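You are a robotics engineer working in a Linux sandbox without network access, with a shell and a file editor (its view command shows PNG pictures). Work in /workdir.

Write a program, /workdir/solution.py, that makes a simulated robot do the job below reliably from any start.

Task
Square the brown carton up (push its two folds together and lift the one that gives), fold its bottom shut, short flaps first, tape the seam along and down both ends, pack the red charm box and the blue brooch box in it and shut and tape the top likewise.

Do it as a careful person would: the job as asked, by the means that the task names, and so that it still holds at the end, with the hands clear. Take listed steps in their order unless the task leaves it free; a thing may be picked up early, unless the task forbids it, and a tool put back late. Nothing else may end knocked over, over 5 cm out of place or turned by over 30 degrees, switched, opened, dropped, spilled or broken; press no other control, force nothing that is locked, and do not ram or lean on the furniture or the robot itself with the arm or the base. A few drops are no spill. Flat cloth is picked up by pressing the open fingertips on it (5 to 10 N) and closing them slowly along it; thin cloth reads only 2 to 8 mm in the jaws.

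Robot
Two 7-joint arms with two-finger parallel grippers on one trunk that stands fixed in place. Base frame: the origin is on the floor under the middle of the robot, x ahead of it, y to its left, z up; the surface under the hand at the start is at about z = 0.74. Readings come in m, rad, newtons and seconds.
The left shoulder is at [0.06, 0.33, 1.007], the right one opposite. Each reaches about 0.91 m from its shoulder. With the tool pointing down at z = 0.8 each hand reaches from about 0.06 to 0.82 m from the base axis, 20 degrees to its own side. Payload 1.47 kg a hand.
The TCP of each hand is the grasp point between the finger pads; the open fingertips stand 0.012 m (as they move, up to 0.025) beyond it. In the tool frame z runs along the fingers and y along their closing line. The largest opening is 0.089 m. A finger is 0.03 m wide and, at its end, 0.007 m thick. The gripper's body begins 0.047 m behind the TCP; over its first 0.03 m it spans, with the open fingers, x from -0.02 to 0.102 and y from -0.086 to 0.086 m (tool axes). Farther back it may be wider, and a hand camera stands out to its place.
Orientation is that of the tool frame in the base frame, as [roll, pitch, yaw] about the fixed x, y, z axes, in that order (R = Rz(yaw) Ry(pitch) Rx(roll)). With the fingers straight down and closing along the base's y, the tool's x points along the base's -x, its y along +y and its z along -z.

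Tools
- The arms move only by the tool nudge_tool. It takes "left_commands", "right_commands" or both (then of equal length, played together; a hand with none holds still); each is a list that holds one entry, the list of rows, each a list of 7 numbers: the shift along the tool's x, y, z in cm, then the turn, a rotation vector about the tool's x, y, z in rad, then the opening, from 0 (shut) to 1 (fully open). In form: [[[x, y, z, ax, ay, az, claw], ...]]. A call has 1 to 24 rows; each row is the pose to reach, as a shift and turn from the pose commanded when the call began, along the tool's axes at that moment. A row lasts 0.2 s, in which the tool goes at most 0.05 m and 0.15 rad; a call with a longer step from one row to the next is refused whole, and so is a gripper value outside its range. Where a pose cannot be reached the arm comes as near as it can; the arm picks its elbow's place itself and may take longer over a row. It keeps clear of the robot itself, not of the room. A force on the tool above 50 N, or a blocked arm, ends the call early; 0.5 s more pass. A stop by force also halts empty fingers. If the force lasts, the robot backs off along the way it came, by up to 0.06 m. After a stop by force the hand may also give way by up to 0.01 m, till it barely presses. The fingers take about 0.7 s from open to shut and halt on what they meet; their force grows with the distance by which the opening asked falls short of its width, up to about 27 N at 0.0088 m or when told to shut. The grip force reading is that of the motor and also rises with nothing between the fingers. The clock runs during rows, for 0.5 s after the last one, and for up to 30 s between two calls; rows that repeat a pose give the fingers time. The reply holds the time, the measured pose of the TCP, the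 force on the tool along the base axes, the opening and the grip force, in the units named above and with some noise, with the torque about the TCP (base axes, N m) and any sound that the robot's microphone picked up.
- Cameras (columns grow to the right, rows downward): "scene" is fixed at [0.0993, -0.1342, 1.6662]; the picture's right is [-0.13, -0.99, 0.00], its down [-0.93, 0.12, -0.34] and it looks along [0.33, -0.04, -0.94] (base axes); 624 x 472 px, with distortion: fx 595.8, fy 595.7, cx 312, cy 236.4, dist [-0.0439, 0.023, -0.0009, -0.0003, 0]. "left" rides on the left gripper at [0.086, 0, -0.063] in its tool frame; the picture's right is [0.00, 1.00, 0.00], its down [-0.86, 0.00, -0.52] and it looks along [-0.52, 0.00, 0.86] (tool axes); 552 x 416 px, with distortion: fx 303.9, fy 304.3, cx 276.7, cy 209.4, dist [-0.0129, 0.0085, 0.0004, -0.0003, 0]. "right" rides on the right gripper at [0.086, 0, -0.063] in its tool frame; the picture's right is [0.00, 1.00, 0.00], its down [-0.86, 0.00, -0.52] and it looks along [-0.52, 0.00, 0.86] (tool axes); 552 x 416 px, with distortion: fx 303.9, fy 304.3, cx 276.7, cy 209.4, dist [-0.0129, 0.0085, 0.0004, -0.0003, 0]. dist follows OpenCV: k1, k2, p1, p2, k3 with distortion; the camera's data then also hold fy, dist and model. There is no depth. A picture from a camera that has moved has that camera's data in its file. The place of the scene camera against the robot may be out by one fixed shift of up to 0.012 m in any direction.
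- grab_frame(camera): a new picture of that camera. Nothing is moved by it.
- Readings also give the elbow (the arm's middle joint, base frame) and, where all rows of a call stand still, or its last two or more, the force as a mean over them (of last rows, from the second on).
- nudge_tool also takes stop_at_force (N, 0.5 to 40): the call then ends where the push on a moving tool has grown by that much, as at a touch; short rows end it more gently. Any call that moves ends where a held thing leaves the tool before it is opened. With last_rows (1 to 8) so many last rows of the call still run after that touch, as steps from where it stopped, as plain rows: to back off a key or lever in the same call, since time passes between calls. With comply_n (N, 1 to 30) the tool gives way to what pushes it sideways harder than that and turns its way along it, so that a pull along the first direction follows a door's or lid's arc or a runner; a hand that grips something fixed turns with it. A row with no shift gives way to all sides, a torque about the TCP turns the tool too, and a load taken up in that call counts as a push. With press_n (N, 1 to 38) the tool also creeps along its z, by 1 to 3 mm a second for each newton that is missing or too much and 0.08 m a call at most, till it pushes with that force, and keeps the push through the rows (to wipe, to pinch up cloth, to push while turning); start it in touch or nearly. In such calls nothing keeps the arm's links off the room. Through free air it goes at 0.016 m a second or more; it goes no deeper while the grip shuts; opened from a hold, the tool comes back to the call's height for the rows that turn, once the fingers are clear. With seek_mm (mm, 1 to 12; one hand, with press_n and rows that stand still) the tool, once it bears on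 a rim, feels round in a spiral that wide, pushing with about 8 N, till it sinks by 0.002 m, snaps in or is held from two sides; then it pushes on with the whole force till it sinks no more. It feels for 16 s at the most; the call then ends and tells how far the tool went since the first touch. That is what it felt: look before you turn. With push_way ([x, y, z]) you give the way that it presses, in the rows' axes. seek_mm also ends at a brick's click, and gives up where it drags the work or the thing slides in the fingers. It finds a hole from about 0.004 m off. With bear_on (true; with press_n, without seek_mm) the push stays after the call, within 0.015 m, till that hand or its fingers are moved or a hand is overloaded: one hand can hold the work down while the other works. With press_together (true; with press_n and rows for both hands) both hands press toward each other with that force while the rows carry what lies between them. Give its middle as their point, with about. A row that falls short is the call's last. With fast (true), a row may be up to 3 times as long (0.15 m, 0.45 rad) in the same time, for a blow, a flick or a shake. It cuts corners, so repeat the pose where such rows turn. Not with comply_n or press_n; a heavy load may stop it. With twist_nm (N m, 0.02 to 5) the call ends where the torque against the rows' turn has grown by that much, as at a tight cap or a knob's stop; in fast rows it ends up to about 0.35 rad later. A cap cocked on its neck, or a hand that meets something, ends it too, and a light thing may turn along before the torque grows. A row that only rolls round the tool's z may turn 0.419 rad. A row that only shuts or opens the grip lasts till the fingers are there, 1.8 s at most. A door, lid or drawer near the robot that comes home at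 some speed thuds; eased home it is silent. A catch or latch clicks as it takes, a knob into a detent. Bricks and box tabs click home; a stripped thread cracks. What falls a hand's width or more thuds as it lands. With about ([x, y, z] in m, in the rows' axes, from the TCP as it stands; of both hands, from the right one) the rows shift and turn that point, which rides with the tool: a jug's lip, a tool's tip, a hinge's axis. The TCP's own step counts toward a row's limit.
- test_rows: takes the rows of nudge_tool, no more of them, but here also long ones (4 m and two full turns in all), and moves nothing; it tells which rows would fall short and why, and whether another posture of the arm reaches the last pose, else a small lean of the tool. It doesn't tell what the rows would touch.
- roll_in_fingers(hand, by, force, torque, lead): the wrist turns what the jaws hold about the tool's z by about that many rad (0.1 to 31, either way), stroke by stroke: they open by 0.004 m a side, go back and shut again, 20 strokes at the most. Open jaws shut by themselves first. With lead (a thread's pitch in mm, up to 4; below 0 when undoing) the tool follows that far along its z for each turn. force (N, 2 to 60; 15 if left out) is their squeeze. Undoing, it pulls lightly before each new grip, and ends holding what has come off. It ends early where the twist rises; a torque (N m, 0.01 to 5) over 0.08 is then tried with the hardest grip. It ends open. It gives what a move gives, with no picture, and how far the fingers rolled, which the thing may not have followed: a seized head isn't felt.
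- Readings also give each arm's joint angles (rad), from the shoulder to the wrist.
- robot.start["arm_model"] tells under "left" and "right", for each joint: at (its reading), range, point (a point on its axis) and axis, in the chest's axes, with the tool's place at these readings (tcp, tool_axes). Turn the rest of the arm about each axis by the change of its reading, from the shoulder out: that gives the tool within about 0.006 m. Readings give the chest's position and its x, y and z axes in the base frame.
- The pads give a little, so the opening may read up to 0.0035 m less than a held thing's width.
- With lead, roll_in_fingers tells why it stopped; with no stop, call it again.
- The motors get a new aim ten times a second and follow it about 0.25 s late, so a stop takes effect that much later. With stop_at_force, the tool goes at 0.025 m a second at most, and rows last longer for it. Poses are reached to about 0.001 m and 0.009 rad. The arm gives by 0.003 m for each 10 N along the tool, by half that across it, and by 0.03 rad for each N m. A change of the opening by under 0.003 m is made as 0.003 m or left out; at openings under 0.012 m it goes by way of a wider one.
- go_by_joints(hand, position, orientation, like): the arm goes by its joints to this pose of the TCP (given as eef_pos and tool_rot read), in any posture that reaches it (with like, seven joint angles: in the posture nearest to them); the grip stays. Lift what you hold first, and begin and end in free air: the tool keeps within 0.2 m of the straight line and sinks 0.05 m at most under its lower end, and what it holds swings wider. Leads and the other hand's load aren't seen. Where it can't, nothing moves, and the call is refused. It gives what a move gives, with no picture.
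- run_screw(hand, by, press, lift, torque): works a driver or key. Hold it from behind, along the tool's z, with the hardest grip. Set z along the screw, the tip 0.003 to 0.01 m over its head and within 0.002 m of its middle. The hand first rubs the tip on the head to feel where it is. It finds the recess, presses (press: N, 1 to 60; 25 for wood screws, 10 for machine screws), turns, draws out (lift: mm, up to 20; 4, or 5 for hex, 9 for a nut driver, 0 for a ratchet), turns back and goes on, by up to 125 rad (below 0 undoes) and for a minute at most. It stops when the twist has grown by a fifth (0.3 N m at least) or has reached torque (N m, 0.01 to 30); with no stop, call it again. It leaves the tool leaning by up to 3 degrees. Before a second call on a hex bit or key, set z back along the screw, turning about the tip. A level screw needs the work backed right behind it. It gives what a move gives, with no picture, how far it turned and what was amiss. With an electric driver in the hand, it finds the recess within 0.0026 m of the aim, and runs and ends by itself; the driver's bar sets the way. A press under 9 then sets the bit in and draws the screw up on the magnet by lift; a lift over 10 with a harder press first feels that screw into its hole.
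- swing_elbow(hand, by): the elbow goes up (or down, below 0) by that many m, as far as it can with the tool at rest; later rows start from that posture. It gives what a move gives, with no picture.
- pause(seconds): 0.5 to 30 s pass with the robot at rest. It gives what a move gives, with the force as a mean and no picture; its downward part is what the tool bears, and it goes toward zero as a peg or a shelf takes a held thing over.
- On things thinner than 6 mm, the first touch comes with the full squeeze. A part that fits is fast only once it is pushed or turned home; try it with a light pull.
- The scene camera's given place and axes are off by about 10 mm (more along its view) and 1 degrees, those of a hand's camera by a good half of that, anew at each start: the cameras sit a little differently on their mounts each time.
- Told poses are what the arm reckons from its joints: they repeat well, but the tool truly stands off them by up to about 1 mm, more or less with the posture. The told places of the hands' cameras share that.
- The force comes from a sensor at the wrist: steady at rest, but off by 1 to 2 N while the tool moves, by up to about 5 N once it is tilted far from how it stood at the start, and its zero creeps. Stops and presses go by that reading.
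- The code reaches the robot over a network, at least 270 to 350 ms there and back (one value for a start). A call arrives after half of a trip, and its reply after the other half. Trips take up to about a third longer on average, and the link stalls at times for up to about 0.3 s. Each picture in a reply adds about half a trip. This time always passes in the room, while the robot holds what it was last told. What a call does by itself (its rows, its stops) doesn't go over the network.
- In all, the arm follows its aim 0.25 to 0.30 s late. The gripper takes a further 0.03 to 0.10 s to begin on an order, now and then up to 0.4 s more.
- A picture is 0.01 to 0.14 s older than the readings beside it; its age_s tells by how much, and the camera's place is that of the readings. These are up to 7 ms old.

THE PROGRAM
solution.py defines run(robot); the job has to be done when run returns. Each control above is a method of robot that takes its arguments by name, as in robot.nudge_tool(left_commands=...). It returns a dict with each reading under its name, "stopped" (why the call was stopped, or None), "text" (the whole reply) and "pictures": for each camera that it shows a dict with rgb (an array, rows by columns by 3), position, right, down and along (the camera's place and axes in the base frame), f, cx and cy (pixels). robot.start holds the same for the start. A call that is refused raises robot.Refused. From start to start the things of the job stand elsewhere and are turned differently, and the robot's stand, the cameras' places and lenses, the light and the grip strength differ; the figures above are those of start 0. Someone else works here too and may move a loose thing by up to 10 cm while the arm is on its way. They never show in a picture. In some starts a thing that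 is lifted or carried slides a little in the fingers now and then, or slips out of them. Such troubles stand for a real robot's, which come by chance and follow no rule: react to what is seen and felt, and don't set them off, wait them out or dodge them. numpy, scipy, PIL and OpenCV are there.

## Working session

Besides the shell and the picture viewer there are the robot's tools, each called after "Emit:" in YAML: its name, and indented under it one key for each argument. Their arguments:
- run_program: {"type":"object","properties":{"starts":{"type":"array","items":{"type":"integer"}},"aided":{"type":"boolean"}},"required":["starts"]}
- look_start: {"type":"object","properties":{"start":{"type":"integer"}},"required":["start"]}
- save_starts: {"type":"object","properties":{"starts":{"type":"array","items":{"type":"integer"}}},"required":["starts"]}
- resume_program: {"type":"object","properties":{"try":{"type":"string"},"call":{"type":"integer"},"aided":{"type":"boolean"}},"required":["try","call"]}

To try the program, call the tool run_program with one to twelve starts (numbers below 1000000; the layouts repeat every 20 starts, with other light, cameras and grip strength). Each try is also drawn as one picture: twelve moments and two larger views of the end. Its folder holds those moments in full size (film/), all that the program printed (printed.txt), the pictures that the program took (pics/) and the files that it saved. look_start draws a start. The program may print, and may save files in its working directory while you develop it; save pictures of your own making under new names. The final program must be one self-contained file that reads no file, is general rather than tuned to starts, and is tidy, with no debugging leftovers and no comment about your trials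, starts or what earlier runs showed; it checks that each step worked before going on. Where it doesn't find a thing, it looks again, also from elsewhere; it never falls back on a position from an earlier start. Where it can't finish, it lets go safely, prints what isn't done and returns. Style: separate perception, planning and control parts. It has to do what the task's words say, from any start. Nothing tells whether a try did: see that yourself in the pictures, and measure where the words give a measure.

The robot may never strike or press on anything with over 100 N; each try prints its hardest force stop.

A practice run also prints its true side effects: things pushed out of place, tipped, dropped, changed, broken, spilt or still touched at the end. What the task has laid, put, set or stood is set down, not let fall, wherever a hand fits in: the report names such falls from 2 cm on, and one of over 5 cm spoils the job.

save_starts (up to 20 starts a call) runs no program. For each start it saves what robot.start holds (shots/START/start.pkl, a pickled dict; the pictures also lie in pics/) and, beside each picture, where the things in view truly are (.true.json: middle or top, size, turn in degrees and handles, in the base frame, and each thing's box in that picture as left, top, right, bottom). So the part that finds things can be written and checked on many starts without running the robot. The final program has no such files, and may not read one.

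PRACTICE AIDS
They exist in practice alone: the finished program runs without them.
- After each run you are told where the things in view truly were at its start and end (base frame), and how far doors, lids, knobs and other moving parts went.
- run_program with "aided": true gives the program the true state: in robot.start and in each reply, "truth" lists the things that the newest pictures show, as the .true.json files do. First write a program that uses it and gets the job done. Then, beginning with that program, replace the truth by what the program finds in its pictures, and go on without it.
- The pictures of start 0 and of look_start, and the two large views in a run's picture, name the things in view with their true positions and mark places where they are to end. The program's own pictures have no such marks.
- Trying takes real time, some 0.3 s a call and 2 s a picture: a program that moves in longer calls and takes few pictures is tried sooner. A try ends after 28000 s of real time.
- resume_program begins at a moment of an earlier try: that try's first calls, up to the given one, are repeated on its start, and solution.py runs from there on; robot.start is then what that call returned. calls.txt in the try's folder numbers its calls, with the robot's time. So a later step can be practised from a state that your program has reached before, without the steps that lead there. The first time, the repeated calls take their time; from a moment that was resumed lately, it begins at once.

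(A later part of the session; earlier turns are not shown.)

```bash
cd /workdir && cat src/60_tactics.py src/70_hands.py
```

```text
# ======================================================================================
# Planning: who does what, and where the carton is to stand for it
# ======================================================================================

OVERFOLD = 138
SHORT_REST, LONG_REST = 70, 42
BOTH_WAYS = (1, -1)
PINCHES = tuple(itertools.product((45, 55), (-20, 0, 20)))


class Plan(NamedTuple):
    """skill gives the skill for the thing as it is seen last; tracks tells each hand's part in it."""
    skill: Callable
    tracks: dict
    goal: Thing = None

    @property
    def cost(self):
        return max(track.cost for track in self.tracks.values())

    def paths(self, thing):
        skill = self.skill(thing)
        return {side: skill(*track.choice) for side, track in self.tracks.items()}


def worst(plans):
    return max(plan.cost for plan in plans) if plans and None not in plans else np.inf


def cheapest(plans):
    return min(filter(None, plans), key=lambda plan: plan.cost, default=None)


def gun_load(grasp):
    return np.c_[grasp.inverse().points(Gun.SPHERES[:, :3]), Gun.SPHERES[:, 3]]


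def box_load(box, grasp):
    centres = np.linspace(-1, 1, 4)[:, None] * X * (box.half[0] - box.half[1] / 2)
    return np.c_[grasp.inverse().points(centres), np.full(4, norm(box.half[1:]))]


class Tactics:
    """Each method returns None where there is no way."""

    def __init__(self, planner, world):
        self.planner, self.world = planner, world

    def two_handed(self, carton, skill, variants, goal=None):
        work = carton.blocks() + (goal.blocks() if goal else [])
        tracks = self.planner.pair(skill(carton), list(variants), self.world.blocks("carton"), work)
        return tracks and Plan(skill, tracks, goal)

    def one_handed(self, thing, skill, choices, goal=None, sides=SIDES, **options):
        found = [Plan(skill, {side: track}, goal) for side in sides for track in self.planner.tracks(
            side, skill(thing), list(choices), self.world.blocks(thing.name), thing.blocks(), **options)[:1]]
        return cheapest(found)

    def passes(self, course, margin=0.008):
        """Whether the carton keeps clear of everything on a course, or at least comes no nearer."""
        room = self.world.room(np.array([carton.skin() for carton in course]), "carton")
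        return room.min() > min(margin, room[0] - 0.002)

    def slides(self, start, goal):
        level = glide(start, goal, 0).inverse()
        return [replace(start, pose=glide(start, goal, t).carry(level.carry(start.pose))) for t in np.linspace(0, 1, 7)]

    def drag(self, carton, goal):
        if not self.passes(self.slides(carton, goal)):
            return None
        spots = ((0.15, 0.0), (0.14, 0.095), (0.14, -0.095))
        plans = [self.two_handed(carton, lambda seen: partial(dragging, seen, goal),
                                 itertools.product([spot], (0, 20), (0, 90, -90)), goal) for spot in spots]
        return cheapest(plans)

    def square(self, carton, deepest=OVERFOLD):
        origin = carton.pose.shifted(-carton.pose.R[:, 0] * HALF_WIDTH * cos(carton.skew))
        opened = [replace(carton, skew=skew, pose=origin.shifted(origin.R[:, 0] * HALF_WIDTH * cos(skew))).settled()
                  for skew in (deepest + 4, 86)]
        if self.world.room(opened[0].skin(), "carton") < 0.004:
            return None
        plan = self.two_handed(carton, lambda seen: partial(squaring, seen, deepest), [(1,), (-1,)])
        return plan and plan._replace(goal=opened[1])

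    def tip(self, carton, axis, sense, goal):
        swing = wrap(bearing(goal.pose.R[:, axis]) - bearing(carton.pose.R[:, axis]))
        course = partial(quarter_turn, axis=axis, sense=sense, spot=goal.pose.p, swing=swing)
        if abs(swing) > 80 or not self.passes(course(carton)):
            return None
        return self.two_handed(carton, lambda seen: partial(tipping, course(seen), axis, sense), PINCHES, goal)

    def carry(self, carton, goal, lift):
        if not self.passes(self.slides(carton, goal)):
            return None
        return self.one_handed(carton, lambda seen: partial(carrying, seen, goal, lift),
                               list(itertools.product(BOTH_WAYS, BOTH_WAYS)), goal)

    def fold_short(self, carton):
        return self.two_handed(carton, lambda seen: partial(short_folding, seen), [()])

    def fold_long(self, carton):
        return cheapest(self.two_handed(carton, lambda seen, first=first: partial(long_folding, seen, first),
                                        [(30,), (38,)]) for first in BOTH_WAYS)

    def tape(self, carton, grasp=GUN_GRASP):
        """The gun's plan, and those of the hand that holds the carton ahead of the gun and behind it."""
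        blocks, work = self.world.blocks("carton", "tape gun"), carton.blocks()
        helps = ((shutting, ("hover", "near", "stick", "rise"), [(camera, *way) for camera in BOTH_WAYS for way in ((0, 0), (-15, 0), (15, 25), (-15, -25))]),
                 (steadying, ("corner", "down", "cut", "leave"), list(itertools.product(BOTH_WAYS, (20, 45), (0, 70, 135)))))

        @cache
        def holds(index, direction):
            skill, _, variants = helps[index]
            return self.planner.tracks("left", partial(skill, carton), [(direction, *v) for v in variants], blocks, work)

        best = None
        for gun in self.planner.tracks("right", partial(taping, carton, grasp), [(1,), (-1,)], blocks, work,
                                       gun_load(grasp), seeds=24)[:14]:
            if best and gun.cost > worst(best) - 0.15:
                break
            plans = [Plan(lambda seen: partial(taping, seen, grasp), {"right": gun})]
            for index, (skill, stages, _) in enumerate(helps):
                hold = next((t for t in holds(index, *gun.choice)[:40] if gun.gap_during(stages, t) > 0.006), None)
                if hold is None:
                    break
                plans.append(Plan(partial(partial, skill), {"left": hold}))
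            if len(plans) == 3 and worst(plans) < worst(best):
                best = plans
        return best

    def take_gun(self, gun, grasp=GUN_GRASP):
        return self.one_handed(gun, lambda seen: partial(gun_handling, seen), [(grasp,)], sides=["right"], seeds=60)

    def put_back(self, thing, side, grasp, open_grip):
        return self.one_handed(thing, lambda seen: partial(putting_back, seen), [(grasp, open_grip)], sides=[side], seeds=60)

    def take_box(self, box):
        return self.one_handed(box, lambda seen: partial(box_taking, seen), [(1,), (-1,)], seeds=8)

    def pack(self, carton, box, grasp, side, ways):
        return self.one_handed(carton, lambda seen: partial(packing, seen, box, grasp), ways, sides=[side], seeds=8)

    def given(self, thing):
        return Tactics(self.planner, self.world.having(thing))

    def for_taping(self, carton):
        """All that shutting and taping the carton takes where it stands."""
        plans = self.tape(carton.folded(SHORT_REST, LONG_REST))
        return plans and [*plans, self.fold_long(carton), self.given(carton).take_gun(self.world.things["tape gun"])]

    def for_packing(self, carton):
        """All that packing the carton and folding its short flaps takes where it stands; the boxes' plans come first."""
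        boxes = [thing for thing in self.world.things.values() if isinstance(thing, Box)]
        fold = self.fold_short(carton)
        takes = [fold and self.given(carton).take_box(box) for box in boxes]
        if None in takes:
            return None
        ways = [[self.pack(carton, box, box_grasp(box), *take.tracks, [way]) for box, take in zip(boxes, takes)]
                for way in itertools.product(BOTH_WAYS, BOTH_WAYS)]
        return [*min(ways, key=worst), *takes, fold]

    def stations(self, carton, yaws, overhang=-0.008):
        """The carton at the places and turns where it stands on the table, clear of everything."""
        table, level = self.world.table, level_frame(carton, 0.0)
        skin = level.inverse().points(carton.skin()[::2])
        spots = table.pose.points(level_grid(np.arange(0.08, 0.3, 0.02), np.arange(0.2, table.width - 0.2, 0.03), 0.0))
        spots, found = spots.reshape(-1, 1, 3), []
        for yaw in yaws:
            points = spots + skin @ turn(UP, yaw).T
            feet = points[:, skin[:, 2] < TABLE + 0.012]
            good = (self.world.room(points, "carton") > 0.02) & (table.inset(feet).min(1) > -overhang)
            found += [carton.placed(spot[0], yaw) for spot in spots[good]]
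        return found

    def best_move(self, carton, stations, need, move, enough=8):
        """The plan that brings the carton to a station where what it needs next is easiest done.

        need gives the plans for that at a station. Stations are tried at random, then round the best one.
        """
        rated = {}

        def rate(index):
            cost = worst(need(stations[index]))
            plan = cost < np.inf and move(stations[index])
            effort = max(plan.cost, 0.6) + carton.distance(stations[index]) if plan else np.inf
            rated[index] = cost + 0.5 * effort, plan

        def ranked():
            return sorted((index for index in rated if rated[index][1]), key=lambda index: rated[index][0])

        def with_errors(index):
            errors = ((0.006, 0.005, 2.5), (-0.006, 0.005, -2.5), (0.0, -0.007, 0.0))
            return rated[index][0] + np.mean([min(3.0, worst(need(stations[index].moved(*e)))) for e in errors])

        for index in self.planner.random.permutation(len(stations)):
            rate(index)
            if len(ranked()) >= enough:
                break
        if not ranked():
            return None
        best = stations[ranked()[0]]
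        for index in sorted(set(range(len(stations))) - set(rated), key=lambda i: best.distance(stations[i]))[:2 * enough]:
            rate(index)
        return rated[min(ranked()[:4], key=with_errors)][1]

    def drag_to_square(self, carton):
        stations = self.stations(carton, np.arange(-130, -49, 10) + 180 * (carton.yaw > 45 or carton.yaw < -160), 0.03)
        return self.best_move(carton, stations, lambda there: [self.square(there)], partial(self.drag, carton))

    def carry_for(self, carton, need, lift):
        stations = self.stations(carton, carton.yaw + np.arange(-120, 121, 8))
        return self.best_move(carton, stations, need, lambda there: self.carry(carton, there, lift))

    def tips(self, carton, end):
        """The quarter turns that bring an end nearer to being up: axis, sense and the carton after it."""
        turns = [(axis, sense, carton.tipped(carton.pose.R[:, axis], 90 * sense))
                 for axis in (0, 1) for sense in BOTH_WAYS if abs(carton.pose.R[2, axis]) < 0.5]
        return [turned for turned in turns if turned[2].upper_end * end > carton.upper_end * end]

    def tip_toward(self, carton, end, need):
        """A quarter turn toward having an end up, or else a swing on the table that makes one possible."""
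        def onward(there):
            if there.upper_end == end:
                return need(there)
            return [cheapest(self.tip(there, *turned) for turned in self.tips(there, end))]

        def swings(axis):
            return np.arange(-30, 31, 10) - wrap(bearing(carton.pose.R[:, axis]) + 90, 180)

        def search(axis, sense, tipped):
            if abs(swings(axis).mean()) > 62 or not self.planner.pair(
                    partial(tipping, [carton] * 2, axis, sense), list(PINCHES), self.world.blocks("carton")):
                return None
            return self.best_move(carton, self.stations(tipped, tipped.yaw + swings(axis)), onward,
                                  partial(self.tip, carton, axis, sense), 5)

        return (cheapest(search(*turned) for turned in self.tips(carton, end))
                or cheapest(search(axis, 0, carton) for axis in {turned[0] for turned in self.tips(carton, end)}))


# ======================================================================================
# Control
# ======================================================================================

ROW_SHIFT, ROW_TURN, CALL_ROWS = 0.045, 0.14, 24
HOP = 0.9


class Hands:
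    """The robot's controls, in poses of the base frame."""

    def __init__(self, robot):
        self.robot = robot
        self.reading = dict(robot.start)
        chest = Pose(vec(*self.reading["chest position"]),
                     Rotation.from_matrix(np.array(self.reading["chest axes"]).T).as_matrix())
        self.arms = {side: Arm(self.reading["arm_model"][side], chest) for side in SIDES}
        self.aim = {side: self.pose(side) for side in SIDES}
        self.load = {side: NO_LOAD for side in SIDES}
        self.heard = ""

    def pose(self, side):
        R = Rotation.from_euler("xyz", self.reading[side + "_tool_rot"]).as_matrix()
        return Pose(vec(*self.reading[side + "_eef_pos"]), R, float(np.clip(self.opening(side) / JAW_SPAN, 0, 1)))

    def joints(self, side):
        return vec(*self.reading[side + "_joint angles"])

    def force(self, side):
        return vec(*self.reading[side + "_wrist_force"])

    def opening(self, side):
        return self.reading[side + "_opening"]

    def spheres(self, side):
        return np.r_[hand_spheres(self.pose(side).grip), self.load[side]]

    def hull(self, side):
        return self.arms[side].hull(self.joints(side), self.spheres(side))

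    def note(self, reply):
        self.reading.update(reply)
        self.heard += " ".join(line for line in reply["text"].split("\n") if line.startswith("heard"))
        return reply["stopped"]

    def rest(self, seconds=0.5):
        self.note(self.robot.pause(seconds=seconds))

    def picture(self, camera):
        reply = self.robot.grab_frame(camera=camera)
        self.note(reply)
        return self.view(camera, reply["pictures"][camera])

    def view(self, camera, picture):
        hulls = [self.arms[side].hull(self.joints(side), hand_spheres(self.pose(side).grip)) for side in SIDES]
        return View(camera, picture, np.concatenate([np.c_[centres, radii] for centres, radii in hulls]))

    def hop(self, side, goal):
        """Go straight by the joints to a posture."""
        start = self.joints(side)
        count = int(np.ceil(np.abs(goal - start).max() / HOP + 1e-9))
        for t in np.arange(1, count + 1) / count:
            q = start + (goal - start) * t
            pose = self.arms[side].pose(q, self.aim[side].grip)
            try:
                stop = self.note(self.robot.go_by_joints(
                    hand=side, position=pose.p.tolist(), like=q.tolist(),
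                    orientation=Rotation.from_matrix(pose.R).as_euler("xyz").tolist()))
            except self.robot.Refused as refusal:
                return str(refusal)
            self.aim[side] = self.pose(side).gripping(pose.grip) if stop else pose
            if stop:
                return stop
        return None

    def follow(self, paths, step=ROW_SHIFT, patience=3, **options):
        """Lead the hands together through their lists of poses; returns why they stopped, if they did.

        Card that springs off a pad is reported as a held thing lost; hands with no load go on after that.
        """
        rows, last = {side: [] for side in paths}, dict(self.aim)
        for goals in zip(*paths.values()):
            goals = dict(zip(paths, goals))
            count = max(max(norm(goal.p - last[side].p) / step,
                            norm(to_rotvec(last[side].R.T @ goal.R)) / ROW_TURN) for side, goal in goals.items())
            count = int(np.ceil(count + 1e-9))
            for side, goal in goals.items():
                rows[side] += [last[side].toward(goal, (k + 1) / count) for k in range(count)]
            last.update(goals)
        while rows[side]:
            part = {side: poses[:CALL_ROWS] for side, poses in rows.items()}
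            commands = {side + "_commands": [[self.row(side, pose) for pose in poses]] for side, poses in part.items()}
            stop = self.note(self.robot.nudge_tool(**commands, **options))
            for side, poses in part.items():
                drifted = stop or "press_n" in options
                self.aim[side] = self.pose(side).gripping(poses[-1].grip) if drifted else poses[-1]
            if stop and "held thing" in stop and not any(len(self.load[side]) for side in paths) and patience:
                done = int(np.argmin(sum(norm(np.array([pose.p for pose in poses]) - self.aim[side].p)
                                         for side, poses in part.items())))
                return self.follow({side: poses[done:] for side, poses in rows.items()}, step, patience - 1, **options)
            if stop:
                return stop
            rows = {side: poses[CALL_ROWS:] for side, poses in rows.items()}
        return None

    def row(self, side, pose):
        local = self.aim[side].inverse().carry(pose)
        shift, twist = local.p * 100, Rotation.from_matrix(local.R).as_rotvec()
        return [*shift.tolist(), *twist.tolist(), float(np.clip(pose.grip, 0, 1))]

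    def move(self, side, *poses, **options):
        return self.follow({side: poses}, **options)

    def shift(self, side, by, **options):
        return self.move(side, self.aim[side].shifted(by), **options)

    def grip(self, side, grip):
        if abs(grip - self.aim[side].grip) > 0.01:
            self.aim[side] = self.aim[side].gripping(grip)
            self.move(side, self.aim[side])

    def bear(self, ways, force, unloaded, give):
        """Shift the hands, each along its way, till they push with a force; give is in metres a newton."""
        for tries_left in range(4, -1, -1):
            missing = force + np.mean([(self.force(side) - unloaded[side]) @ way for side, way in ways.items()])
            if abs(missing) < 0.2 * force or not tries_left:
                return force - missing
            by = np.clip(missing * give, -0.004, 0.004)
            self.follow({side: [self.aim[side].shifted(way * by)] for side, way in ways.items()})
```

```bash
cd /workdir && cat src/75_mover.py src/78_worker.py src/80_job.py
```

```text
class Mover:
    """Brings the arms through free air to where their work begins."""

    def __init__(self, hands, planner):
        self.hands, self.planner = hands, planner
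        self.blocks = lambda: UNSEEN_ROOM
        self.middle = vec(0.5, -0.1, TABLE)
        self.allowed = {side: None for side in SIDES}
        self.standing_by = {}

    def routes(self, goals, order):
        hulls, routes = {side: self.hands.hull(side) for side in SIDES}, {}
        for side in order:
            (q, grip), load = goals[side], self.hands.load[side]
            hand = np.r_[hand_spheres(min(grip, self.hands.pose(side).grip)), load]
            routes[side] = self.planner.route(side, self.hands.joints(side), q, hand, self.blocks(),
                                              hulls[other(side)], self.allowed[side])
            if routes[side] is None:
                return None
            hulls[side] = self.hands.arms[side].hull(q, np.r_[hand_spheres(grip), load])
        return routes

    def reach(self, goals):
        """Go to postures and openings, given by side; tells whether there was a way."""
        routes = next(filter(None, (self.routes(goals, order) for order in itertools.permutations(goals))), {})
        for side, route in routes.items():
            grip = goals[side][1]
            self.hands.grip(side, min(grip, self.hands.aim[side].grip))
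            for q in route:
                stop = self.hands.hop(side, q)
                if stop:
                    raise Setback(f"the {side} arm did not get through: {stop}")
            self.hands.grip(side, grip)
        return bool(routes)

    def point_camera(self, side, eye, target, rolls=range(-180, 180, 30)):
        """Bring a hand's camera to a viewpoint; tells whether there was a way."""
        load, allowed = self.hands.load[side], self.allowed[side]
        grip = self.hands.aim[side].grip if len(load) else 1.0
        rolls = [(roll,) for roll in rolls if not allowed or allowed(camera_pose(eye, target, roll).R)]
        tracks = rolls and self.planner.tracks(side, lambda roll: {"hover": [camera_pose(eye, target, roll, grip)]}, rolls,
                                               self.blocks(), load=load, near=self.hands.joints(side), seeds=8)
        return any(self.reach({side: (track.q[0], grip)}) for track in tracks[:4])

    def stand_by(self, *sides):
        """Bring arms out of the way, to where their cameras overlook the table."""
        def there(side):
            return side in self.standing_by and norm(self.hands.joints(side) - self.standing_by[side]) < 0.05

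        for side in 2 * (sides or SIDES):
            out = self.hands.arms[side].mirror
            eyes = (vec(0.36, self.middle[1] + out * y, z) for y, z in ((0.42, 1.22), (0.46, 1.3), (0.36, 1.36)))
            if not there(side) and any(self.point_camera(side, eye, self.middle + UP * 0.08) for eye in eyes):
                self.standing_by[side] = self.hands.joints(side)
        if not all(map(there, sides or SIDES)):
            raise Setback("an arm found no way out")

    def begin(self, plan, thing):
        """Bring the hands of a plan to their first poses."""
        paths = plan.paths(thing)
        goals = {side: (track.q[0], paths[side]["hover"][0].grip) for side, track in plan.tracks.items()}
        if not self.reach(goals):
            raise Setback("there is no way to where the work begins")


def adjusted(poses, planned, actual):
    """Poses with the same offset, in the tool's own axes, as an actual pose has from a planned one."""
    offset = planned.inverse().carry(actual)
    return [pose.carry(offset).gripping(pose.grip) for pose in poses]


class Worker:
    """Plays the skills' paths, given by side and stage, and feels whether they take hold."""

    def __init__(self, hands):
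        self.hands = hands

    def play(self, paths, *stages, step=0.02, guard=None):
        """With a guard the hands go slowly, and it is a setback if they meet that much more force."""
        poses = {side: sum((path[stage] for stage in stages), []) for side, path in paths.items()}
        stop = self.hands.follow(poses, step, **({"stop_at_force": guard} if guard else {}))
        if stop:
            raise Setback(stop)

    def approach(self, paths, *stages):
        self.play(paths, *stages, guard=12)

    def forces(self, paths):
        self.hands.rest()
        return {side: self.hands.force(side) for side in paths}

    def press(self, paths, stage, ways, force, give, later=(), step=0.008):
        """Play a stage that ends in touch, set the push, and pass on to later stages how far that took the hands."""
        unloaded = self.forces(paths)
        self.play(paths, stage, step=step)
        if self.hands.bear(ways, force, unloaded, give) < 0.5 * force:
            raise Setback("the hand did not meet the carton")
        for side, path in paths.items():
            path.update({name: adjusted(path[name], path[stage][-1], self.hands.aim[side]) for name in later})

    def drag(self, paths):
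        self.approach(paths, "near")
        for side, path in paths.items():
            self.press({side: path}, "touch", {side: -UP}, 7.0, 0.0004, ["slide"], step=0.004)
        self.play(paths, "slide", step=0.012)
        self.play(paths, "leave")

    def square(self, paths):
        self.approach(paths, "near", "down")
        unloaded = self.forces(paths)
        self.play(paths, "pop", step=0.005)
        if min(norm(self.hands.force(side) - unloaded[side]) for side in paths) > 16:
            self.play(paths, "down", "near", "hover", step=0.01)
            raise Setback("the fold did not give")
        self.play(paths, "rise", step=0.01)
        self.play(paths, "pin", step=0.005)
        lifter = min(paths, key=lambda side: -self.hands.aim[side].p[2])
        self.hands.bear({lifter: -UP}, 15.0, unloaded, 0.0006)
        extra = self.hands.aim[lifter].p - paths[lifter]["pin"][0].p
        for stage, shares in (("clear", (1, 1)), ("overfold", (1, 0.7, 0.4, 0.2, 0, 0, 0))):
            paths[lifter][stage] = [pose.shifted(extra * share) for pose, share in zip(paths[lifter][stage], shares)]
        self.play(paths, "clear")
        self.play(paths, "overfold", "back", "leave", step=0.015)

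    def tip(self, paths):
        self.approach(paths, "near")
        ways = {side: unit(path["pinch"][0].p - path["near"][0].p) for side, path in paths.items()}
        self.press(paths, "pinch", ways, 9.0, 0.0006, ["turn", "down"], step=0.01)
        self.play(paths, "turn", step=0.025)
        self.play(paths, "down", "release", step=0.008)
        self.play(paths, "leave", step=0.03)

    def carry(self, paths):
        (side, path), = paths.items()
        self.approach(paths, "near")
        self.hands.grip(side, 0.0)
        self.play(paths, "carry", step=0.015)
        self.play(paths, "down", step=0.008)
        self.hands.grip(side, path["release"][0].grip)
        self.play(paths, "leave")

    def fold_short(self, paths):
        self.approach(paths, "near")
        self.play(paths, "fold", guard=20)
        self.play(paths, "back", "leave")

    def fold_long(self, paths):
        self.approach(paths, "near")
        self.play(paths, "hold", guard=25)
        self.play(paths, "first", guard=35)
        self.play(paths, "cross")
        self.play(paths, "second", guard=35)
        self.play(paths, "back", "leave")

    def take(self, paths, width, load):
        (side, path), = paths.items()
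        self.approach(paths, "around")
        self.hands.grip(side, path["lift"][0].grip)
        if abs(self.hands.opening(side) - width + 0.001) > 0.0045:
            self.hands.grip(side, path["around"][0].grip)
            self.play(paths, "hover")
            raise Setback("the grip did not take hold")
        self.hands.load[side] = load
        self.play(paths, "lift", step=0.012)

    def set_down(self, paths):
        """Lower what is held till it stands, and let go."""
        (side, path), = paths.items()
        self.approach(paths, "near")
        self.hands.move(side, path["down"][0].shifted(-UP * 0.006), step=0.004, stop_at_force=3.0)
        self.hands.load[side] = NO_LOAD
        self.hands.grip(side, path["release"][0].grip)
        self.play(paths, "leave", step=0.015)

    def hold_lid(self, paths, force):
        self.press(paths, "press", {"left": -UP}, force, 0.0005)

    def start_tape(self, paths):
        path = paths["right"]
        self.approach(paths, "near")
        self.press(paths, "stick", {"right": unit(path["stick"][0].p - path["near"][0].p)}, 4.5, 0.001, step=0.006)
        self.play(paths, "rise", step=0.006)

    def finish_tape(self, paths):
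        self.play(paths, "corner", "down", step=0.006)
        self.hands.heard = ""
        self.play(paths, "cut", step=0.006)
        if "snap" not in self.hands.heard:
            raise Setback("the tape was not cut")
        self.play(paths, "leave", step=0.01)


# ======================================================================================
# The job
# ======================================================================================

ATTEMPTS = 4
EASY = 0.9


def gun_is_safe(tool_axes):
    """The palm props the gun only while the side that lay uppermost does not turn down."""
    return (tool_axes @ GUN_GRASP.R[2])[..., 2] > -0.3


class Job:
    """Each step looks, plans, acts and checks; if it raises Setback, it can be run again."""

    def __init__(self, robot):
        self.hands = Hands(robot)
        self.planner = Planner(self.hands.arms)
        self.eyes, self.mover, self.worker = Eyes(self.hands), Mover(self.hands, self.planner), Worker(self.hands)
        self.world, self.gun_home, self.berth_way, self.surveys = None, None, None, 0
        self.views, self.held = [], {}

    @property
    def carton(self):
        return self.world.things["carton"]

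    @property
    def tactics(self):
        return Tactics(self.planner, self.world)

    def adopt(self, world):
        self.world, self.mover.blocks = world, world.blocks
        self.mover.middle = world.table.pose.points(vec(0.2, world.table.width / 2, TABLE))

    def survey(self):
        """Look at the table from many places, which also tells how the cameras sit."""
        views, shift = [], 0.05 * heading(120 * self.surveys) * bool(self.surveys)
        self.surveys += 1
        self.mover.stand_by()
        for side in SIDES:
            out = self.hands.arms[side].mirror
            y = out * 0.25 - 0.1
            for eye, target, rolls in (((0.33, y, 1.2), (0.62, -0.12, TABLE), (150, 180, 210)),
                                       ((0.38, y - out * 0.22, 1.22), (0.62, out * 0.1 - 0.1, TABLE), (90, -90)),
                                       ((0.36, y - out * 0.05, 1.19), (0.7, -0.12, 0.8), (0,)),
                                       ((0.42, y, 1.28), (0.48, y - out * 0.06, TABLE), (0,))):
                if self.mover.point_camera(side, eye + shift, vec(*target), rolls):
                    views.append(self.hands.picture(side))
            self.mover.stand_by(side)
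        views += [self.hands.picture(camera) for camera in ("scene", *SIDES)]
        self.eyes.calibrate(views)
        self.adopt(first_world(views))
        self.views, self.gun_home = views, self.world.things["tape gun"]

    def review(self, *cartons):
        """Stand back and see where everything is, and which of some states the carton is in."""
        self.mover.stand_by()
        self.views = self.eyes.look()
        for name, thing in list(self.world.things.items()):
            guesses = cartons if name == "carton" and cartons else [thing]
            sighting = follow_up(self.views, self.world, guesses)
            if believed(sighting):
                self.world.things[name] = sighting.thing
            elif name == "carton":
                raise Setback("the carton is not where it was expected")

    def approach(self, name, planning):
        """Bring the hands over a thing that is still where it was seen; returns the plan and its paths."""
        for _ in range(ATTEMPTS):
            thing = self.world.things[name]
            plan = planning(thing)
            if not plan:
                raise Setback(f"the {name} is out of the hands' reach")
            self.mover.begin(plan, thing)
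            views = self.eyes.look("scene", *plan.tracks)
            sighting = refine(unhidden(views, self.world, thing), thing)
            if believed(sighting) and sighting.thing.distance(thing) < 0.01:
                thing = self.world.things[name] = refine(unhidden(views + self.views, self.world, thing), thing).thing
                paths = plan.paths(thing)
                self.worker.play(paths, "hover")
                return plan, paths
            self.review()
        raise Setback(f"the {name} does not keep still")

    def square(self):
        if self.carton.skew < 10 and worst([self.tactics.square(self.carton)]) > EASY:
            plan, paths = self.approach("carton", self.tactics.drag_to_square)
            self.worker.drag(paths)
            self.world.things["carton"] = plan.goal
            self.review()
        plan, paths = self.approach("carton", self.tactics.square)
        self.worker.square(paths)
        flat, self.world.things["carton"] = self.carton, plan.goal
        self.review(plan.goal, flat)
        if self.carton.skew < 78:
            raise Setback("the carton is not square")

    def turn_up(self, end):
        def need(carton):
            return [self.tactics.fold_short(carton) if end == BOTTOM else self.tactics.carry(carton, carton, 0.02)]

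        for _ in range(5):
            if self.carton.upper_end == end:
                return
            plan, paths = self.approach("carton", lambda carton: self.tactics.tip_toward(carton, end, need))
            self.worker.tip(paths)
            before, self.world.things["carton"] = self.carton, plan.goal
            self.review(plan.goal, before)
        raise Setback("the carton did not turn over")

    def make_room(self, need, lift):
        """Carry the carton to where what comes next is easy, unless it is so already."""
        if worst(need(self.carton)) > EASY:
            plan, paths = self.approach("carton", lambda carton: self.tactics.carry_for(carton, need, lift))
            self.worker.carry(paths)
            self.world.things["carton"] = plan.goal
            self.review()

    def fold_short(self):
        self.worker.fold_short(self.approach("carton", self.tactics.fold_short)[1])
        before, self.world.things["carton"] = self.carton, self.carton.folded(short=SHORT_REST)
        self.review(self.carton, before)
        if min(self.carton.flaps[self.carton.upper_end][:2]) < 50:
            raise Setback("the short flaps did not stay down")

    def fold_long(self):
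        self.make_room(self.tactics.for_taping, 0.02 if self.carton.upper_end == BOTTOM else 0.005)
        self.worker.fold_long(self.approach("carton", self.tactics.fold_long)[1])
        before, self.world.things["carton"] = self.carton, self.carton.folded(long=LONG_REST)
        self.review(self.carton, before)
        if min(self.carton.flaps[self.carton.upper_end][2:]) < 27:
            raise Setback("the long flaps did not fold")

    def take_gun(self):
        paths = self.approach("tape gun", self.tactics.take_gun)[1]
        self.worker.take(paths, HANDLE_HIGH[1] - HANDLE_LOW[1], gun_load(GUN_GRASP))
        self.held["right"] = self.world.things.pop("tape gun"), GUN_GRASP
        self.mover.allowed["right"] = gun_is_safe

    def check_grasp(self, side, views):
        """See how the thing in a hand sits there."""
        thing, grasp = self.held[side]
        tool = self.hands.pose(side)
        sighting = refine_held(views, replace(thing, pose=tool.carry(grasp.inverse())))
        if believed(sighting):
            self.held[side] = thing, sighting.thing.pose.inverse().carry(tool).gripping(grasp.grip)
        return self.held[side][1]

    def tape(self):
        plans = self.tactics.tape(self.carton, self.held["right"][1])
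        if not plans:
            raise Setback("the seam is out of the gun's reach")
        rolling, shut, steady = plans
        self.mover.begin(rolling, self.carton)
        self.views = self.eyes.look()
        grasp = self.check_grasp("right", self.views)

        def gun_paths():
            return {"right": taping(self.carton, grasp, *rolling.tracks["right"].choice)}

        hold = self.approach("carton", lambda carton: shut)[1]
        self.worker.hold_lid(hold, 12.0)
        self.world.things["carton"] = self.carton.folded(90, 90)
        self.worker.start_tape(gun_paths())
        self.worker.play(hold, "hover")
        self.mover.stand_by("left")
        self.worker.play(gun_paths(), "along", step=0.008)
        self.world.things["carton"] = refine(self.eyes.look("scene", "left"), self.carton).thing
        self.mover.begin(steady, self.carton)
        hold = steady.paths(self.carton)
        self.worker.play(hold, "hover")
        self.worker.hold_lid(hold, 12.0)
        self.worker.finish_tape(gun_paths())
        self.worker.play(hold, "hover")
        self.review(self.carton, self.carton.folded(SHORT_REST, LONG_REST))
        if min(self.carton.flaps[self.carton.upper_end][2:]) < 78:
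            raise Setback("the tape did not hold the flaps")

    def put_gun_back(self):
        plan = self.tactics.put_back(self.gun_home, "right", self.held["right"][1], 0.55)
        if not plan:
            raise Setback("the tape gun's place is out of reach")
        self.mover.begin(plan, self.gun_home)
        self.worker.set_down(plan.paths(self.gun_home))
        self.world.things["tape gun"], self.mover.allowed["right"] = self.gun_home, None
        del self.held["right"]
        self.review()

    def prepare_packing(self):
        self.make_room(self.tactics.for_packing, 0.02)
        plans = self.tactics.for_packing(self.carton)
        if worst(plans) == np.inf:
            raise Setback("the carton cannot be packed where it stands")
        self.berth_way, = (track.choice for track in plans[0].tracks.values())

    def pack(self, name):
        box = self.world.things[name]
        plan, paths = self.approach(name, self.tactics.take_box)
        side, = paths
        grasp = box_grasp(box)
        self.worker.take(paths, 2 * box.half[1], box_load(box, grasp))
        self.held[side] = self.world.things.pop(name), grasp
        paths = self.approach("carton", lambda carton: self.tactics.pack(carton, box, grasp, side, [self.berth_way]))[1]
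        self.worker.set_down(paths)
        del self.held[side]
        self.review()

    def steps(self):
        def closing(end):
            return [(f"fold the {end}'s short flaps", self.fold_short), (f"fold the {end}'s long flaps", self.fold_long),
                    ("take the tape gun", self.take_gun), (f"tape the {end}", self.tape),
                    ("put the tape gun back", self.put_gun_back)]

        return [("find the things", self.survey), ("square the carton up", self.square),
                ("turn its bottom up", partial(self.turn_up, BOTTOM)), *closing("bottom"),
                ("turn its top up", partial(self.turn_up, TOP)), ("set it ready for packing", self.prepare_packing),
                ("pack the red box", partial(self.pack, "red box")), ("pack the blue box", partial(self.pack, "blue box")),
                *closing("top")]
```

```bash
cd /workdir && cat src/30_views.py src/35_finding.py src/40_watching.py
```

```text
# ======================================================================================
# Perception: pictures and cameras
# ======================================================================================

# Hue, its leeway, and the strengths of tint at which likeness rises and falls, all against the table's grey.
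COLOURS = {"grey": (0, 360, (-1, -0.5, 0.07, 0.13)), "tan": (57, 11, (0.24, 0.33, 0.60, 0.75)),
           "orange": (63, 11, (0.55, 0.70, 3, 4)), "red": (3, 16, (0.35, 0.55, 3, 4)),
           "blue": (-120, 22, (0.14, 0.24, 3, 4))}


class View:
    """A picture with the camera that took it and the robot's hull at that moment."""

    def __init__(self, camera, picture, spheres):
        self.camera = camera
        self.rgb = np.asarray(picture["rgb"], np.uint8)
        self.focal = vec(picture["f"], picture.get("fy", picture["f"]))
        self.middle = vec(picture["cx"], picture["cy"])
        self.dist = np.array(picture.get("dist", np.zeros(5)), float)
        axes = np.column_stack([picture["right"], picture["down"], picture["along"]])
        self.told = Pose(vec(*picture["position"]), Rotation.from_matrix(axes).as_matrix())
        self.pose = self.told
        self.clear = self.clear_of(spheres)
        self.soft = cv2.GaussianBlur(self.rgb.astype(np.float32), (0, 0), 0.7) + 6
        self.shade = np.log(self.soft)
        self.tint = -np.diff(self.shade, axis=2)
        self.grey = np.zeros(2, np.float32)
        self.maps = {}

    def correct(self, mount, grey):
        """Apply what is known of the camera: its true place on its mount and its tint of the table."""
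        self.pose, self.grey, self.maps = self.told.carry(mount), np.float32(grey), {}
        return self

    def likeness(self, colour):
        """From 0 to 1, how well each pixel has that colour."""
        if colour not in self.maps:
            hue, spread, strengths = COLOURS[colour]
            x, y = np.moveaxis(self.tint - self.grey, 2, 0)
            off = np.abs(wrap(np.degrees(np.arctan2(y, x)) - hue))
            like = np.interp(np.hypot(x, y), strengths, (0, 1, 1, 0)) * np.clip(2 - off / spread, 0, 1)
            self.maps[colour] = like.astype(np.float32)
        return self.maps[colour]

    def rays(self, pixels):
        """Directions in the camera's own axes."""
        K = np.array([[self.focal[0], 0, self.middle[0]], [0, self.focal[1], self.middle[1]], [0, 0, 1]])
        flat = cv2.undistortPoints(np.asarray(pixels, float).reshape(-1, 1, 2), K, self.dist)[:, 0]
        return unit(np.c_[flat, np.ones(len(flat))])

    def project(self, points):
        local = (points - self.pose.p) @ self.pose.R
        xy = local[..., :2] / np.maximum(local[..., 2:], 1e-3)
        k1, k2, p1, p2, _ = self.dist
        x, y = np.clip(xy[..., 0], -2, 2), np.clip(xy[..., 1], -2, 2)
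        r = x * x + y * y
        radial = 1 + k1 * r + k2 * r * r
        bent = np.stack([x * radial + 2 * p1 * x * y + p2 * (r + 2 * x * x),
                         y * radial + 2 * p2 * x * y + p1 * (r + 2 * y * y)], -1)
        return bent * self.focal + self.middle

    def clear_of(self, spheres):
        """1 where the robot cannot be in the picture, else 0."""
        height, width = self.rgb.shape[:2]
        grid = np.stack(np.meshgrid(np.arange(1.5, width, 4), np.arange(1.5, height, 4)), -1)
        centres = (spheres[:, :3] - self.told.p) @ self.told.R
        radii, reach = spheres[:, 3] * 1.1 + 0.008, norm(centres)
        seen = (reach > radii + 0.012) & (centres[:, 2] > 0)
        hidden = self.rays(grid) @ unit(centres[seen]).T > np.sqrt(1 - (radii[seen] / reach[seen]) ** 2)
        clear = 1 - hidden.any(1).reshape(grid.shape[:2]).astype(np.float32)
        return cv2.resize(clear, (width, height), interpolation=cv2.INTER_NEAREST)

    def without(self, blocks):
        """The same view, blind where the blocks may hide something."""
        view = copy(self)
        view.clear = self.clear.copy()
        for block in blocks:
            corners = block._replace(half=block.half + 0.004).corners()
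            points = np.concatenate([corners + (corner - corners) * t for corner in corners for t in (0, 0.25, 0.5)])
            points = points[(points - self.pose.p) @ self.pose.R[:, 2] > 0.005]
            if len(points) > 2:
                cv2.fillConvexPoly(view.clear, cv2.convexHull(np.int32(self.project(points))), 0.0)
        return view

    @staticmethod
    def sample(image, pixels):
        """Values of a map between its pixels; 0 outside of it."""
        flat = pixels.reshape(-1, 2).astype(np.float32)
        padded = np.resize(flat, (len(flat) // 1024 + 1, 1024, 2))
        values = cv2.remap(image, padded, None, cv2.INTER_LINEAR, borderMode=cv2.BORDER_CONSTANT)
        return values.reshape(-1, *image.shape[2:])[:len(flat)].reshape(pixels.shape[:-1] + image.shape[2:])


def matched_rays(views):
    """Pairs of rays that meet in a feature: both views' numbers and the directions in their own axes."""
    sift, found, pairs = cv2.SIFT_create(1500, contrastThreshold=0.02, enable_precise_upscale=True), [], []
    for view in views:
        keys, marks = sift.detectAndCompute(cv2.cvtColor(view.rgb, cv2.COLOR_RGB2GRAY), view.clear.astype(np.uint8))
        enough = len(keys) > 10
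        found.append(enough and (view.rays([k.pt for k in keys]), np.sqrt(marks / marks.sum(1, keepdims=True))))
    for i, j in itertools.combinations([k for k, f in enumerate(found) if f], 2):
        (rays_i, marks_i), (rays_j, marks_j) = found[i], found[j]
        base = views[j].told.p - views[i].told.p
        if norm(base) < 0.05:
            continue
        planes = unit(np.cross(base, rays_i @ views[i].told.R.T))
        unlike = np.sqrt(np.maximum(2 - 2 * marks_i @ marks_j.T, 0))
        unlike[np.abs(planes @ views[j].told.R @ rays_j.T) > 0.09] = 2
        order = np.argpartition(unlike, 1, axis=1)[:, :2]
        best, second = np.take_along_axis(unlike, order, 1).T
        mutual = unlike.argmin(0)[order[:, 0]] == np.arange(len(order))
        pairs += [(i, j, rays_i[k], rays_j[order[k, 0]])
                  for k in np.flatnonzero(mutual & (best < 0.75 * second) & (best < 0.5))]
    return [np.array(column) for column in zip(*pairs)]


def calibrate(views):
    """Each camera's true place on its mount, such that the features of all views line up."""
    cameras = sorted({view.camera for view in views})
    doubt = np.array([vec(0.008, 0.008, 0.008, 0.014, 0.014, 0.014) * (1.0 if name == "scene" else 0.55)
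                      for name in cameras])
    pairs = matched_rays(views)

    def corrections(x):
        return {name: Pose(row[:3], from_rotvec(row[3:])) for name, row in zip(cameras, x.reshape(-1, 6) * doubt)}

    def misses(x):
        fixes = corrections(x)
        poses = [view.told.carry(fixes[view.camera]) for view in views]
        p, R = np.array([pose.p for pose in poses]), np.array([pose.R for pose in poses])
        i, j, a, b = pairs
        a, b, base = np.einsum("nij,nj->ni", R[i], a), np.einsum("nij,nj->ni", R[j], b), p[j] - p[i]
        return (np.cross(a, b) * base).sum(1) / np.hypot(norm(np.cross(base, a)), norm(np.cross(base, b)))

    x = np.zeros(doubt.size)
    if not pairs or len(pairs[0]) < 150:
        return corrections(x)
    for scale in (0.03, 0.015, 0.007, 0.004, 0.002, 0.002):
        weight = 1 / (1 + (misses(x) / scale) ** 2) / (3 * scale)
        x = least_squares(lambda y: np.r_[misses(y) * weight, y], x, max_nfev=4).x
    return corrections(x)


def table_tint(views):
    """The commonest near-neutral tint in front of the robot, in the views of one camera."""
    spots = level_grid(np.arange(0.25, 0.7, 0.01), np.arange(-0.5, 0.3, 0.01), TABLE)
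    tints = []
    for view in views:
        pixels = view.project(spots)
        tints.append(view.sample(view.tint, pixels)[view.sample(view.clear, pixels) > 0.99])
    tints, grey = np.concatenate(tints), np.zeros(2)
    for reach in (0.2, 0.12, 0.08, 0.06, 0.05):
        near = tints[norm(tints - grey) < reach]
        grey = np.median(near, 0) if len(near) > 50 else grey
    return grey


def level_grid(xs, ys, z):
    return np.stack(np.broadcast_arrays(xs[:, None], ys[None, :], z), -1)


def colour_at(views, colour, points):
    """The likeness of a colour at points, over the views that show them, and how many do."""
    total, count = 0, 0
    for view in views:
        pixels = view.project(points)
        seen = view.sample(view.clear, pixels)
        total, count = total + seen * view.sample(view.likeness(colour), pixels), count + seen
    return total / np.maximum(count, 1), count


# ======================================================================================
# Perception: finding things
# ======================================================================================

CELL = 0.004


class Sighting(NamedTuple):
    """support is the share of the thing's outline that the pictures bear out."""
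    thing: Thing
    support: float


def find_table(views):
    """The grey top, from its near edge and its sides."""
    xs, ys = np.arange(0.0, 1.3, 0.005), np.arange(-1.0, 0.8, 0.005)
    grid = level_grid(xs, ys, TABLE)
    bright = [view.sample(view.shade[..., 1], view.project(grid)) for view in views]
    greys = [colour_at([view], "grey", grid) for view in views]
    total = 0
    for shade, (grey, seen) in zip(bright, greys):
        usual = shade[(grey > 0.5) & (grid[..., 0] > 0.25) & (grid[..., 0] < 0.7)]
        if len(usual):
            total = total + grey * (shade > np.median(usual) - 0.55)
    top = np.float32(total / np.maximum(sum(seen for _, seen in greys), 1))

    def step(profile):
        return np.convolve(profile, np.r_[np.ones(4), 0, -np.ones(4)] / 4, "same")

    best = None
    for yaw in np.arange(-20, 20.1, 0.5):
        turned = grid @ turn(UP, yaw).T
        image = View.sample(top, (turned[..., 1::-1] - (ys[0], xs[0])) / 0.005)
        across, along = step(image[(xs > 0.3) & (xs < 0.7)].mean(0)), step(image[:, (ys > -0.45) & (ys < 0.15)].mean(1))
        near = np.argmax(along * (xs > 0.16) * (xs < 0.55))
        right, left = np.argmax(across * (ys < -0.25)), np.argmin(across * (ys > 0))
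        sharpness = along[near] + across[right] - across[left]
        if best is None or sharpness > best[0]:
            pose = Pose(turn(UP, yaw) @ vec(xs[near], ys[right], 0), turn(UP, yaw))
            best = sharpness, Table(pose, ys[left] - ys[right])
    return best[1] if best[0] > 0.9 else None


def find_leaflet(views, table):
    """Blocks round the leaflet that stands at the back, from the features on its face."""
    i, j, a, b = matched_rays(views)
    p, R = np.array([view.pose.p for view in views]), np.array([view.pose.R for view in views])
    a, b, base = np.einsum("nij,nj->ni", R[i], a), np.einsum("nij,nj->ni", R[j], b), p[j] - p[i]
    normal = np.cross(a, b)
    points = p[i] + a * ((np.cross(base, b) * normal).sum(1) / (normal ** 2).sum(1))[:, None]
    sure = (norm(normal) > 0.2) & (np.abs((base * unit(normal)).sum(1)) < 0.002)
    points = points[sure & (points[:, 2] > TABLE + 0.02) & (points[:, 2] < TABLE + 0.3) & (table.inset(points) > 0)]
    if len(points) < 30:
        return None
    terms = np.c_[np.ones(len(points)), points[:, 1], points[:, 2] - TABLE]
    picks = np.random.default_rng(0).integers(len(points), size=(200, 3))
    planes = (np.linalg.pinv(terms[picks]) @ points[picks, :1])[..., 0]
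    face = np.abs(planes @ terms.T - points[:, 0]) < 0.005
    face = face[face.sum(1).argmax()]
    foot, drift, slant = np.linalg.lstsq(terms[face], points[face, 0], rcond=None)[0]
    axes = frame(UP, vec(1, -drift, 0))
    sideways = np.percentile((points[face] - vec(foot, 0, 0)) @ axes[:, 1], (0.5, 99.5))
    half = max(LEAFLET_SIZE[1] / 2, LEAFLET_SIZE[1] - 0.02 - np.ptp(sideways) / 2)
    stand = Pose(vec(foot, 0, TABLE) + axes[:, 1] * sideways.mean(), axes)
    lean = np.degrees(np.arctan(slant * axes[0, 0]))
    front = Pose(stand.p, axes @ turn(vec(0, 1, 0), lean))
    return [Block.between((0, -half, 0), (0.06, half, LEAFLET_SIZE[2] / cos(lean)), front),
            Block.between((0.1, -half, 0), (LEAFLET_SIZE[0], half, LEAFLET_SIZE[2] * 0.75), stand)]


def likely_places(views, thing, centre, reach, yaws, table, count):
    """The thing at the few places and turns where its colours fit best."""
    marks = thing.marks()
    pad = int(max(norm(mark.points).max() for mark in marks) / CELL) + 2
    cells = 2 * int(reach / CELL / 2)
    xs, ys = (c + CELL * np.arange(-cells - pad, cells + pad + 1) for c in centre[:2])
    scores = np.zeros((len(yaws), cells + 1, cells + 1), np.float32)
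    for mark in marks:
        grid = level_grid(xs, ys, mark.z)
        image = np.float32(colour_at(views, mark.colour, grid)[0] * (table.inset(grid) > -0.03))
        image = cv2.GaussianBlur(image, (0, 0), 0.8) * (mark.weight / len(mark.points))
        for score, yaw in zip(scores, yaws):
            for i, j in np.round(mark.points @ turn(UP, yaw)[:2, :2].T / CELL).astype(int) + pad:
                score += image[i:i + 2 * cells + 1:2, j:j + 2 * cells + 1:2]
    places = []
    for _ in range(count):
        k, i, j = np.unravel_index(scores.argmax(), scores.shape)
        if scores[k, i, j] > 0.2:
            places.append(thing.placed(vec(xs[pad + 2 * i], ys[pad + 2 * j]), yaws[k]))
        scores[np.abs(wrap(yaws - yaws[k])) < 9, max(i - 1, 0):i + 2, max(j - 1, 0):j + 2] = 0
    return places


def outline(view, solids):
    """Points along the solids' outline in a view: two vertex numbers, share, outward normal, colour."""
    vertices = np.concatenate([solid.vertices for solid in solids])
    pixels, depths = np.float32(view.project(vertices)), (vertices - view.pose.p) @ view.pose.R[:, 2]
    covered = {solid.colour: np.zeros(view.clear.shape, np.uint8) for solid in solids}
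    rows, first = [], 0
    for solid in solids:
        own = slice(first, first + len(solid.vertices))
        ring, first = first + cv2.convexHull(pixels[own], returnPoints=False)[:, 0], own.stop
        if depths[own].min() < 0.02:
            continue
        cv2.fillConvexPoly(covered[solid.colour], np.int32(pixels[ring] * 16), 1, cv2.LINE_8, 4)
        for a, b in zip(ring, np.roll(ring, -1)):
            dx, dy = pixels[b] - pixels[a]
            count = int(np.hypot(dx, dy) / 6 + 0.6)
            rows += [(a, b, (k + 0.5) / count, dy, -dx, list(covered).index(solid.colour)) for k in range(count)]
    rows = np.array(rows).reshape(-1, 6)
    a, b, share, normals = rows[:, 0].astype(int), rows[:, 1].astype(int), rows[:, 2:3], unit(rows[:, 3:5])
    colours = np.array(list(covered))[rows[:, 5].astype(int)]
    at = view.project(vertices[a] * (1 - share) + vertices[b] * share)
    keep = np.minimum(view.sample(view.clear, at + 5 * normals), view.sample(view.clear, at - 5 * normals)) > 0.99
    for colour, mask in covered.items():
        keep &= (colours != colour) | (view.sample(mask, at + 2.2 * normals) + view.sample(mask, at + 5 * normals) == 0)
    return a[keep], b[keep], share[keep], normals[keep], colours[keep]


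def nearest_edges(view, at, normals, colours, window):
    """How many pixels outward the colour really ends, and how clearly."""
    offsets = np.arange(-window - 4, window + 4.1, 0.5)
    pixels = at[:, None] + normals[:, None] * offsets[:, None]
    tangents = normals[:, None, ::-1] * (1, -1)
    rgb = 1 + sum(view.sample(view.soft, pixels + k * tangents) for k in (-1.5, 0, 1.5)) / 3
    like = np.zeros(pixels.shape[:2])
    for colour in set(colours):
        like[colours == colour] = view.sample(view.likeness(colour), pixels[colours == colour])
    change, usual = rgb[:, 10:-6] - rgb[:, 6:-10], rgb[:, 8:-8]
    lighter = (change * unit(usual)).sum(-1)
    strength = np.hypot(norm(change - lighter[..., None] * unit(usual)), 0.2 * lighter) / norm(usual)
    inside = np.maximum.reduce([like[:, k:k - 16] for k in (0, 2, 4)])
    clarity = strength * inside * view.sample(view.clear, pixels[:, 8:-8] + 3 * normals[:, None]) * (1 - 0.85 * np.maximum(like[:, 13:-3], like[:, 15:-1]))
    peak = (clarity / (1 + (offsets[8:-8] / (1.5 * window)) ** 2)).argmax(1)
    near = strength * (np.abs(np.arange(strength.shape[1]) - peak[:, None]) <= 3)
    near = np.maximum(near - 0.6 * near.max(1, keepdims=True), 0) + 1e-12
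    return near @ offsets[8:-8] / near.sum(1), np.clip(clarity[np.arange(len(peak)), peak] / 0.03, 0, 1)


def fit_outline(views, solids_for, doubts, windows=(12, 8, 5, 3, 3)):
    """The changes, of about the size of doubts, with which a model's outline lies on the pictures' edges."""
    x, support = np.zeros(len(doubts)), 0.0
    for window in windows:
        solids = solids_for(x * doubts)
        shapes = np.array([np.concatenate([solid.vertices for solid in solids_for((x + nudge) * doubts)])
                           for nudge in np.r_[np.zeros((1, len(x))), 0.01 * np.eye(len(x))]])
        found = []
        for view in views:
            a, b, share, normals, colours = outline(view, solids)
            if len(a) > 3:
                at = view.project(shapes[:, a] * (1 - share) + shapes[:, b] * share)
                slopes = ((at[1:] - at[0]) * normals).sum(-1).T / 0.01
                found.append((slopes, *nearest_edges(view, at[0], normals, colours, window)))
        if sum(len(f[0]) for f in found) < 20:
            return x * doubts, 0.0
        slopes, gaps, clarity = map(np.concatenate, zip(*found))
        step = np.zeros(len(x))
        for scale in (window, window / 2, window / 3, window / 3):
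            weight = 0.2 * clarity / (1 + ((gaps - slopes @ step) / scale) ** 2) ** 2
            step = np.linalg.solve(slopes.T * weight @ slopes + np.eye(len(x)), slopes.T @ (weight * gaps) - x)
        x = x + step
        support = float(np.mean((clarity > 0.4) & (np.abs(gaps - slopes @ step) < 2)))
    return x * doubts, support


def refine(views, thing):
    change, support = fit_outline(views, lambda x: thing.varied(x).solids(), thing.doubts())
    return Sighting(thing.varied(change), support)


def refine_held(views, thing):
    """A thing in the jaws may have slid and turned between the pads, which lie across its y."""
    def slid(x):
        return replace(thing, pose=thing.pose.carry(pivot.carry(Pose(x[:3], from_rotvec(x[3:]))).carry(pivot.inverse())))

    pivot = Pose(GUN_GRASP.p * isinstance(thing, Gun), np.eye(3))
    change, support = fit_outline(views, lambda x: slid(x).solids(), vec(0.01, 0.0007, 0.004, 0.008, 0.1, 0.008),
                                  (40, 24, 12, 8, 5, 5))
    return Sighting(slid(change), support)


def in_sight(views, thing):
    """The share of a thing's top that the best of the views shows."""
    points = np.concatenate([block.corners() for block in thing.blocks()])
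    return max(view.sample(view.clear, view.project(points)).mean() for view in views)


def find(views, thing, table, reach=None, turns=180):
    """The best sighting of a thing within reach of where it is thought to be, or else on the whole table."""
    centre = thing.pose.p if reach else table.pose.points(vec(TABLE_DEPTH / 2, table.width / 2, 0))
    yaws = thing.yaw + np.arange(-turns, turns + 1, 5.0)
    guesses = likely_places(views, thing, centre, reach or table.width / 2 + 0.05, yaws, table, 3)
    return max((refine(views, guess) for guess in guesses + [thing] * bool(reach)),
               key=lambda sighting: sighting.support, default=Sighting(thing, 0.0))


def right_way_round(views, flat):
    """A flat carton's outline fits two ways; the slots of its upper layer tell which is true."""
    def slot_darkness(carton):
        level = Pose(at_height(carton.pose.p, TABLE + 0.01), turn(UP, carton.yaw))
        spots = level.points(level_grid(np.arange(-0.044, -0.017, 0.001), np.r_[-115:-55:5, 60:120:5] / 1000, 0.0))
        depth = 0.0
        for view in views:
            pixels = view.project(spots)
            seen = view.sample(view.clear, pixels).min(0) > 0.99
            if seen.sum() > 5:
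                profile = view.sample(view.shade[..., 1], pixels)[:, seen].mean(1)
                depth += np.median(profile) - profile.min()
        return depth

    return refine(views, max((flat, flat.moved(0, 0, 180)), key=slot_darkness))


# ======================================================================================
# Perception: keeping track
# ======================================================================================

ENOUGH_SUPPORT = {"carton": 0.6, "tape gun": 0.55, "red box": 0.4, "blue box": 0.4}


def believed(sighting):
    return sighting.support >= ENOUGH_SUPPORT[sighting.thing.name]


def best_of(sightings):
    return max(sightings, key=lambda sighting: sighting.support)


class Eyes:
    """Takes pictures and corrects them by what is known of each camera."""

    def __init__(self, hands):
        self.hands, self.mounts, self.greys = hands, {}, {}

    def calibrate(self, views):
        self.mounts = calibrate(views)
        for camera, mount in self.mounts.items():
            self.greys[camera] = table_tint([view.correct(mount, (0, 0)) for view in views if view.camera == camera])
        for view in views:
            self.corrected(view)

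    def corrected(self, view):
        return view.correct(self.mounts[view.camera], self.greys[view.camera])

    def look(self, *cameras):
        return [self.corrected(self.hands.picture(camera)) for camera in cameras or ("scene", *SIDES)]


def first_world(views):
    """The table and all that is on it, from pictures alone."""
    table = find_table(views)
    leaflet = table and find_leaflet(views, table)
    if not table:
        raise Setback("the table was not found")
    world = World(table, leaflet or [Block.between((0.34, 0, 0), (TABLE_DEPTH, table.width, TABLE + 0.28), table.pose)])
    for thing in (Carton.flat(), Box.lying("red"), Box.lying("blue"), Gun.lying()):
        sighting = find(views, thing, table)
        if not believed(sighting):
            raise Setback(f"the {thing.name} was not found")
        world.things[thing.name] = sighting.thing
    world.things["carton"] = right_way_round(views, world.things["carton"]).thing
    return world


def unhidden(views, world, thing):
    """The views, blind where the carton may hide another thing."""
    return views if thing.name == "carton" else [view.without(world.things["carton"].blocks()) for view in views]


def follow_up(views, world, guesses):
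    """The best sighting of a thing that is in one of some states, where it is expected or else near there."""
    views = unhidden(views, world, guesses[0])
    best = best_of(refine(views, guess) for guess in guesses)
    if best.support < ENOUGH_SUPPORT[best.thing.name] + 0.15:
        best = best_of([best] + [find(views, guess, world.table, 0.13, 60) for guess in guesses])
    return best
```

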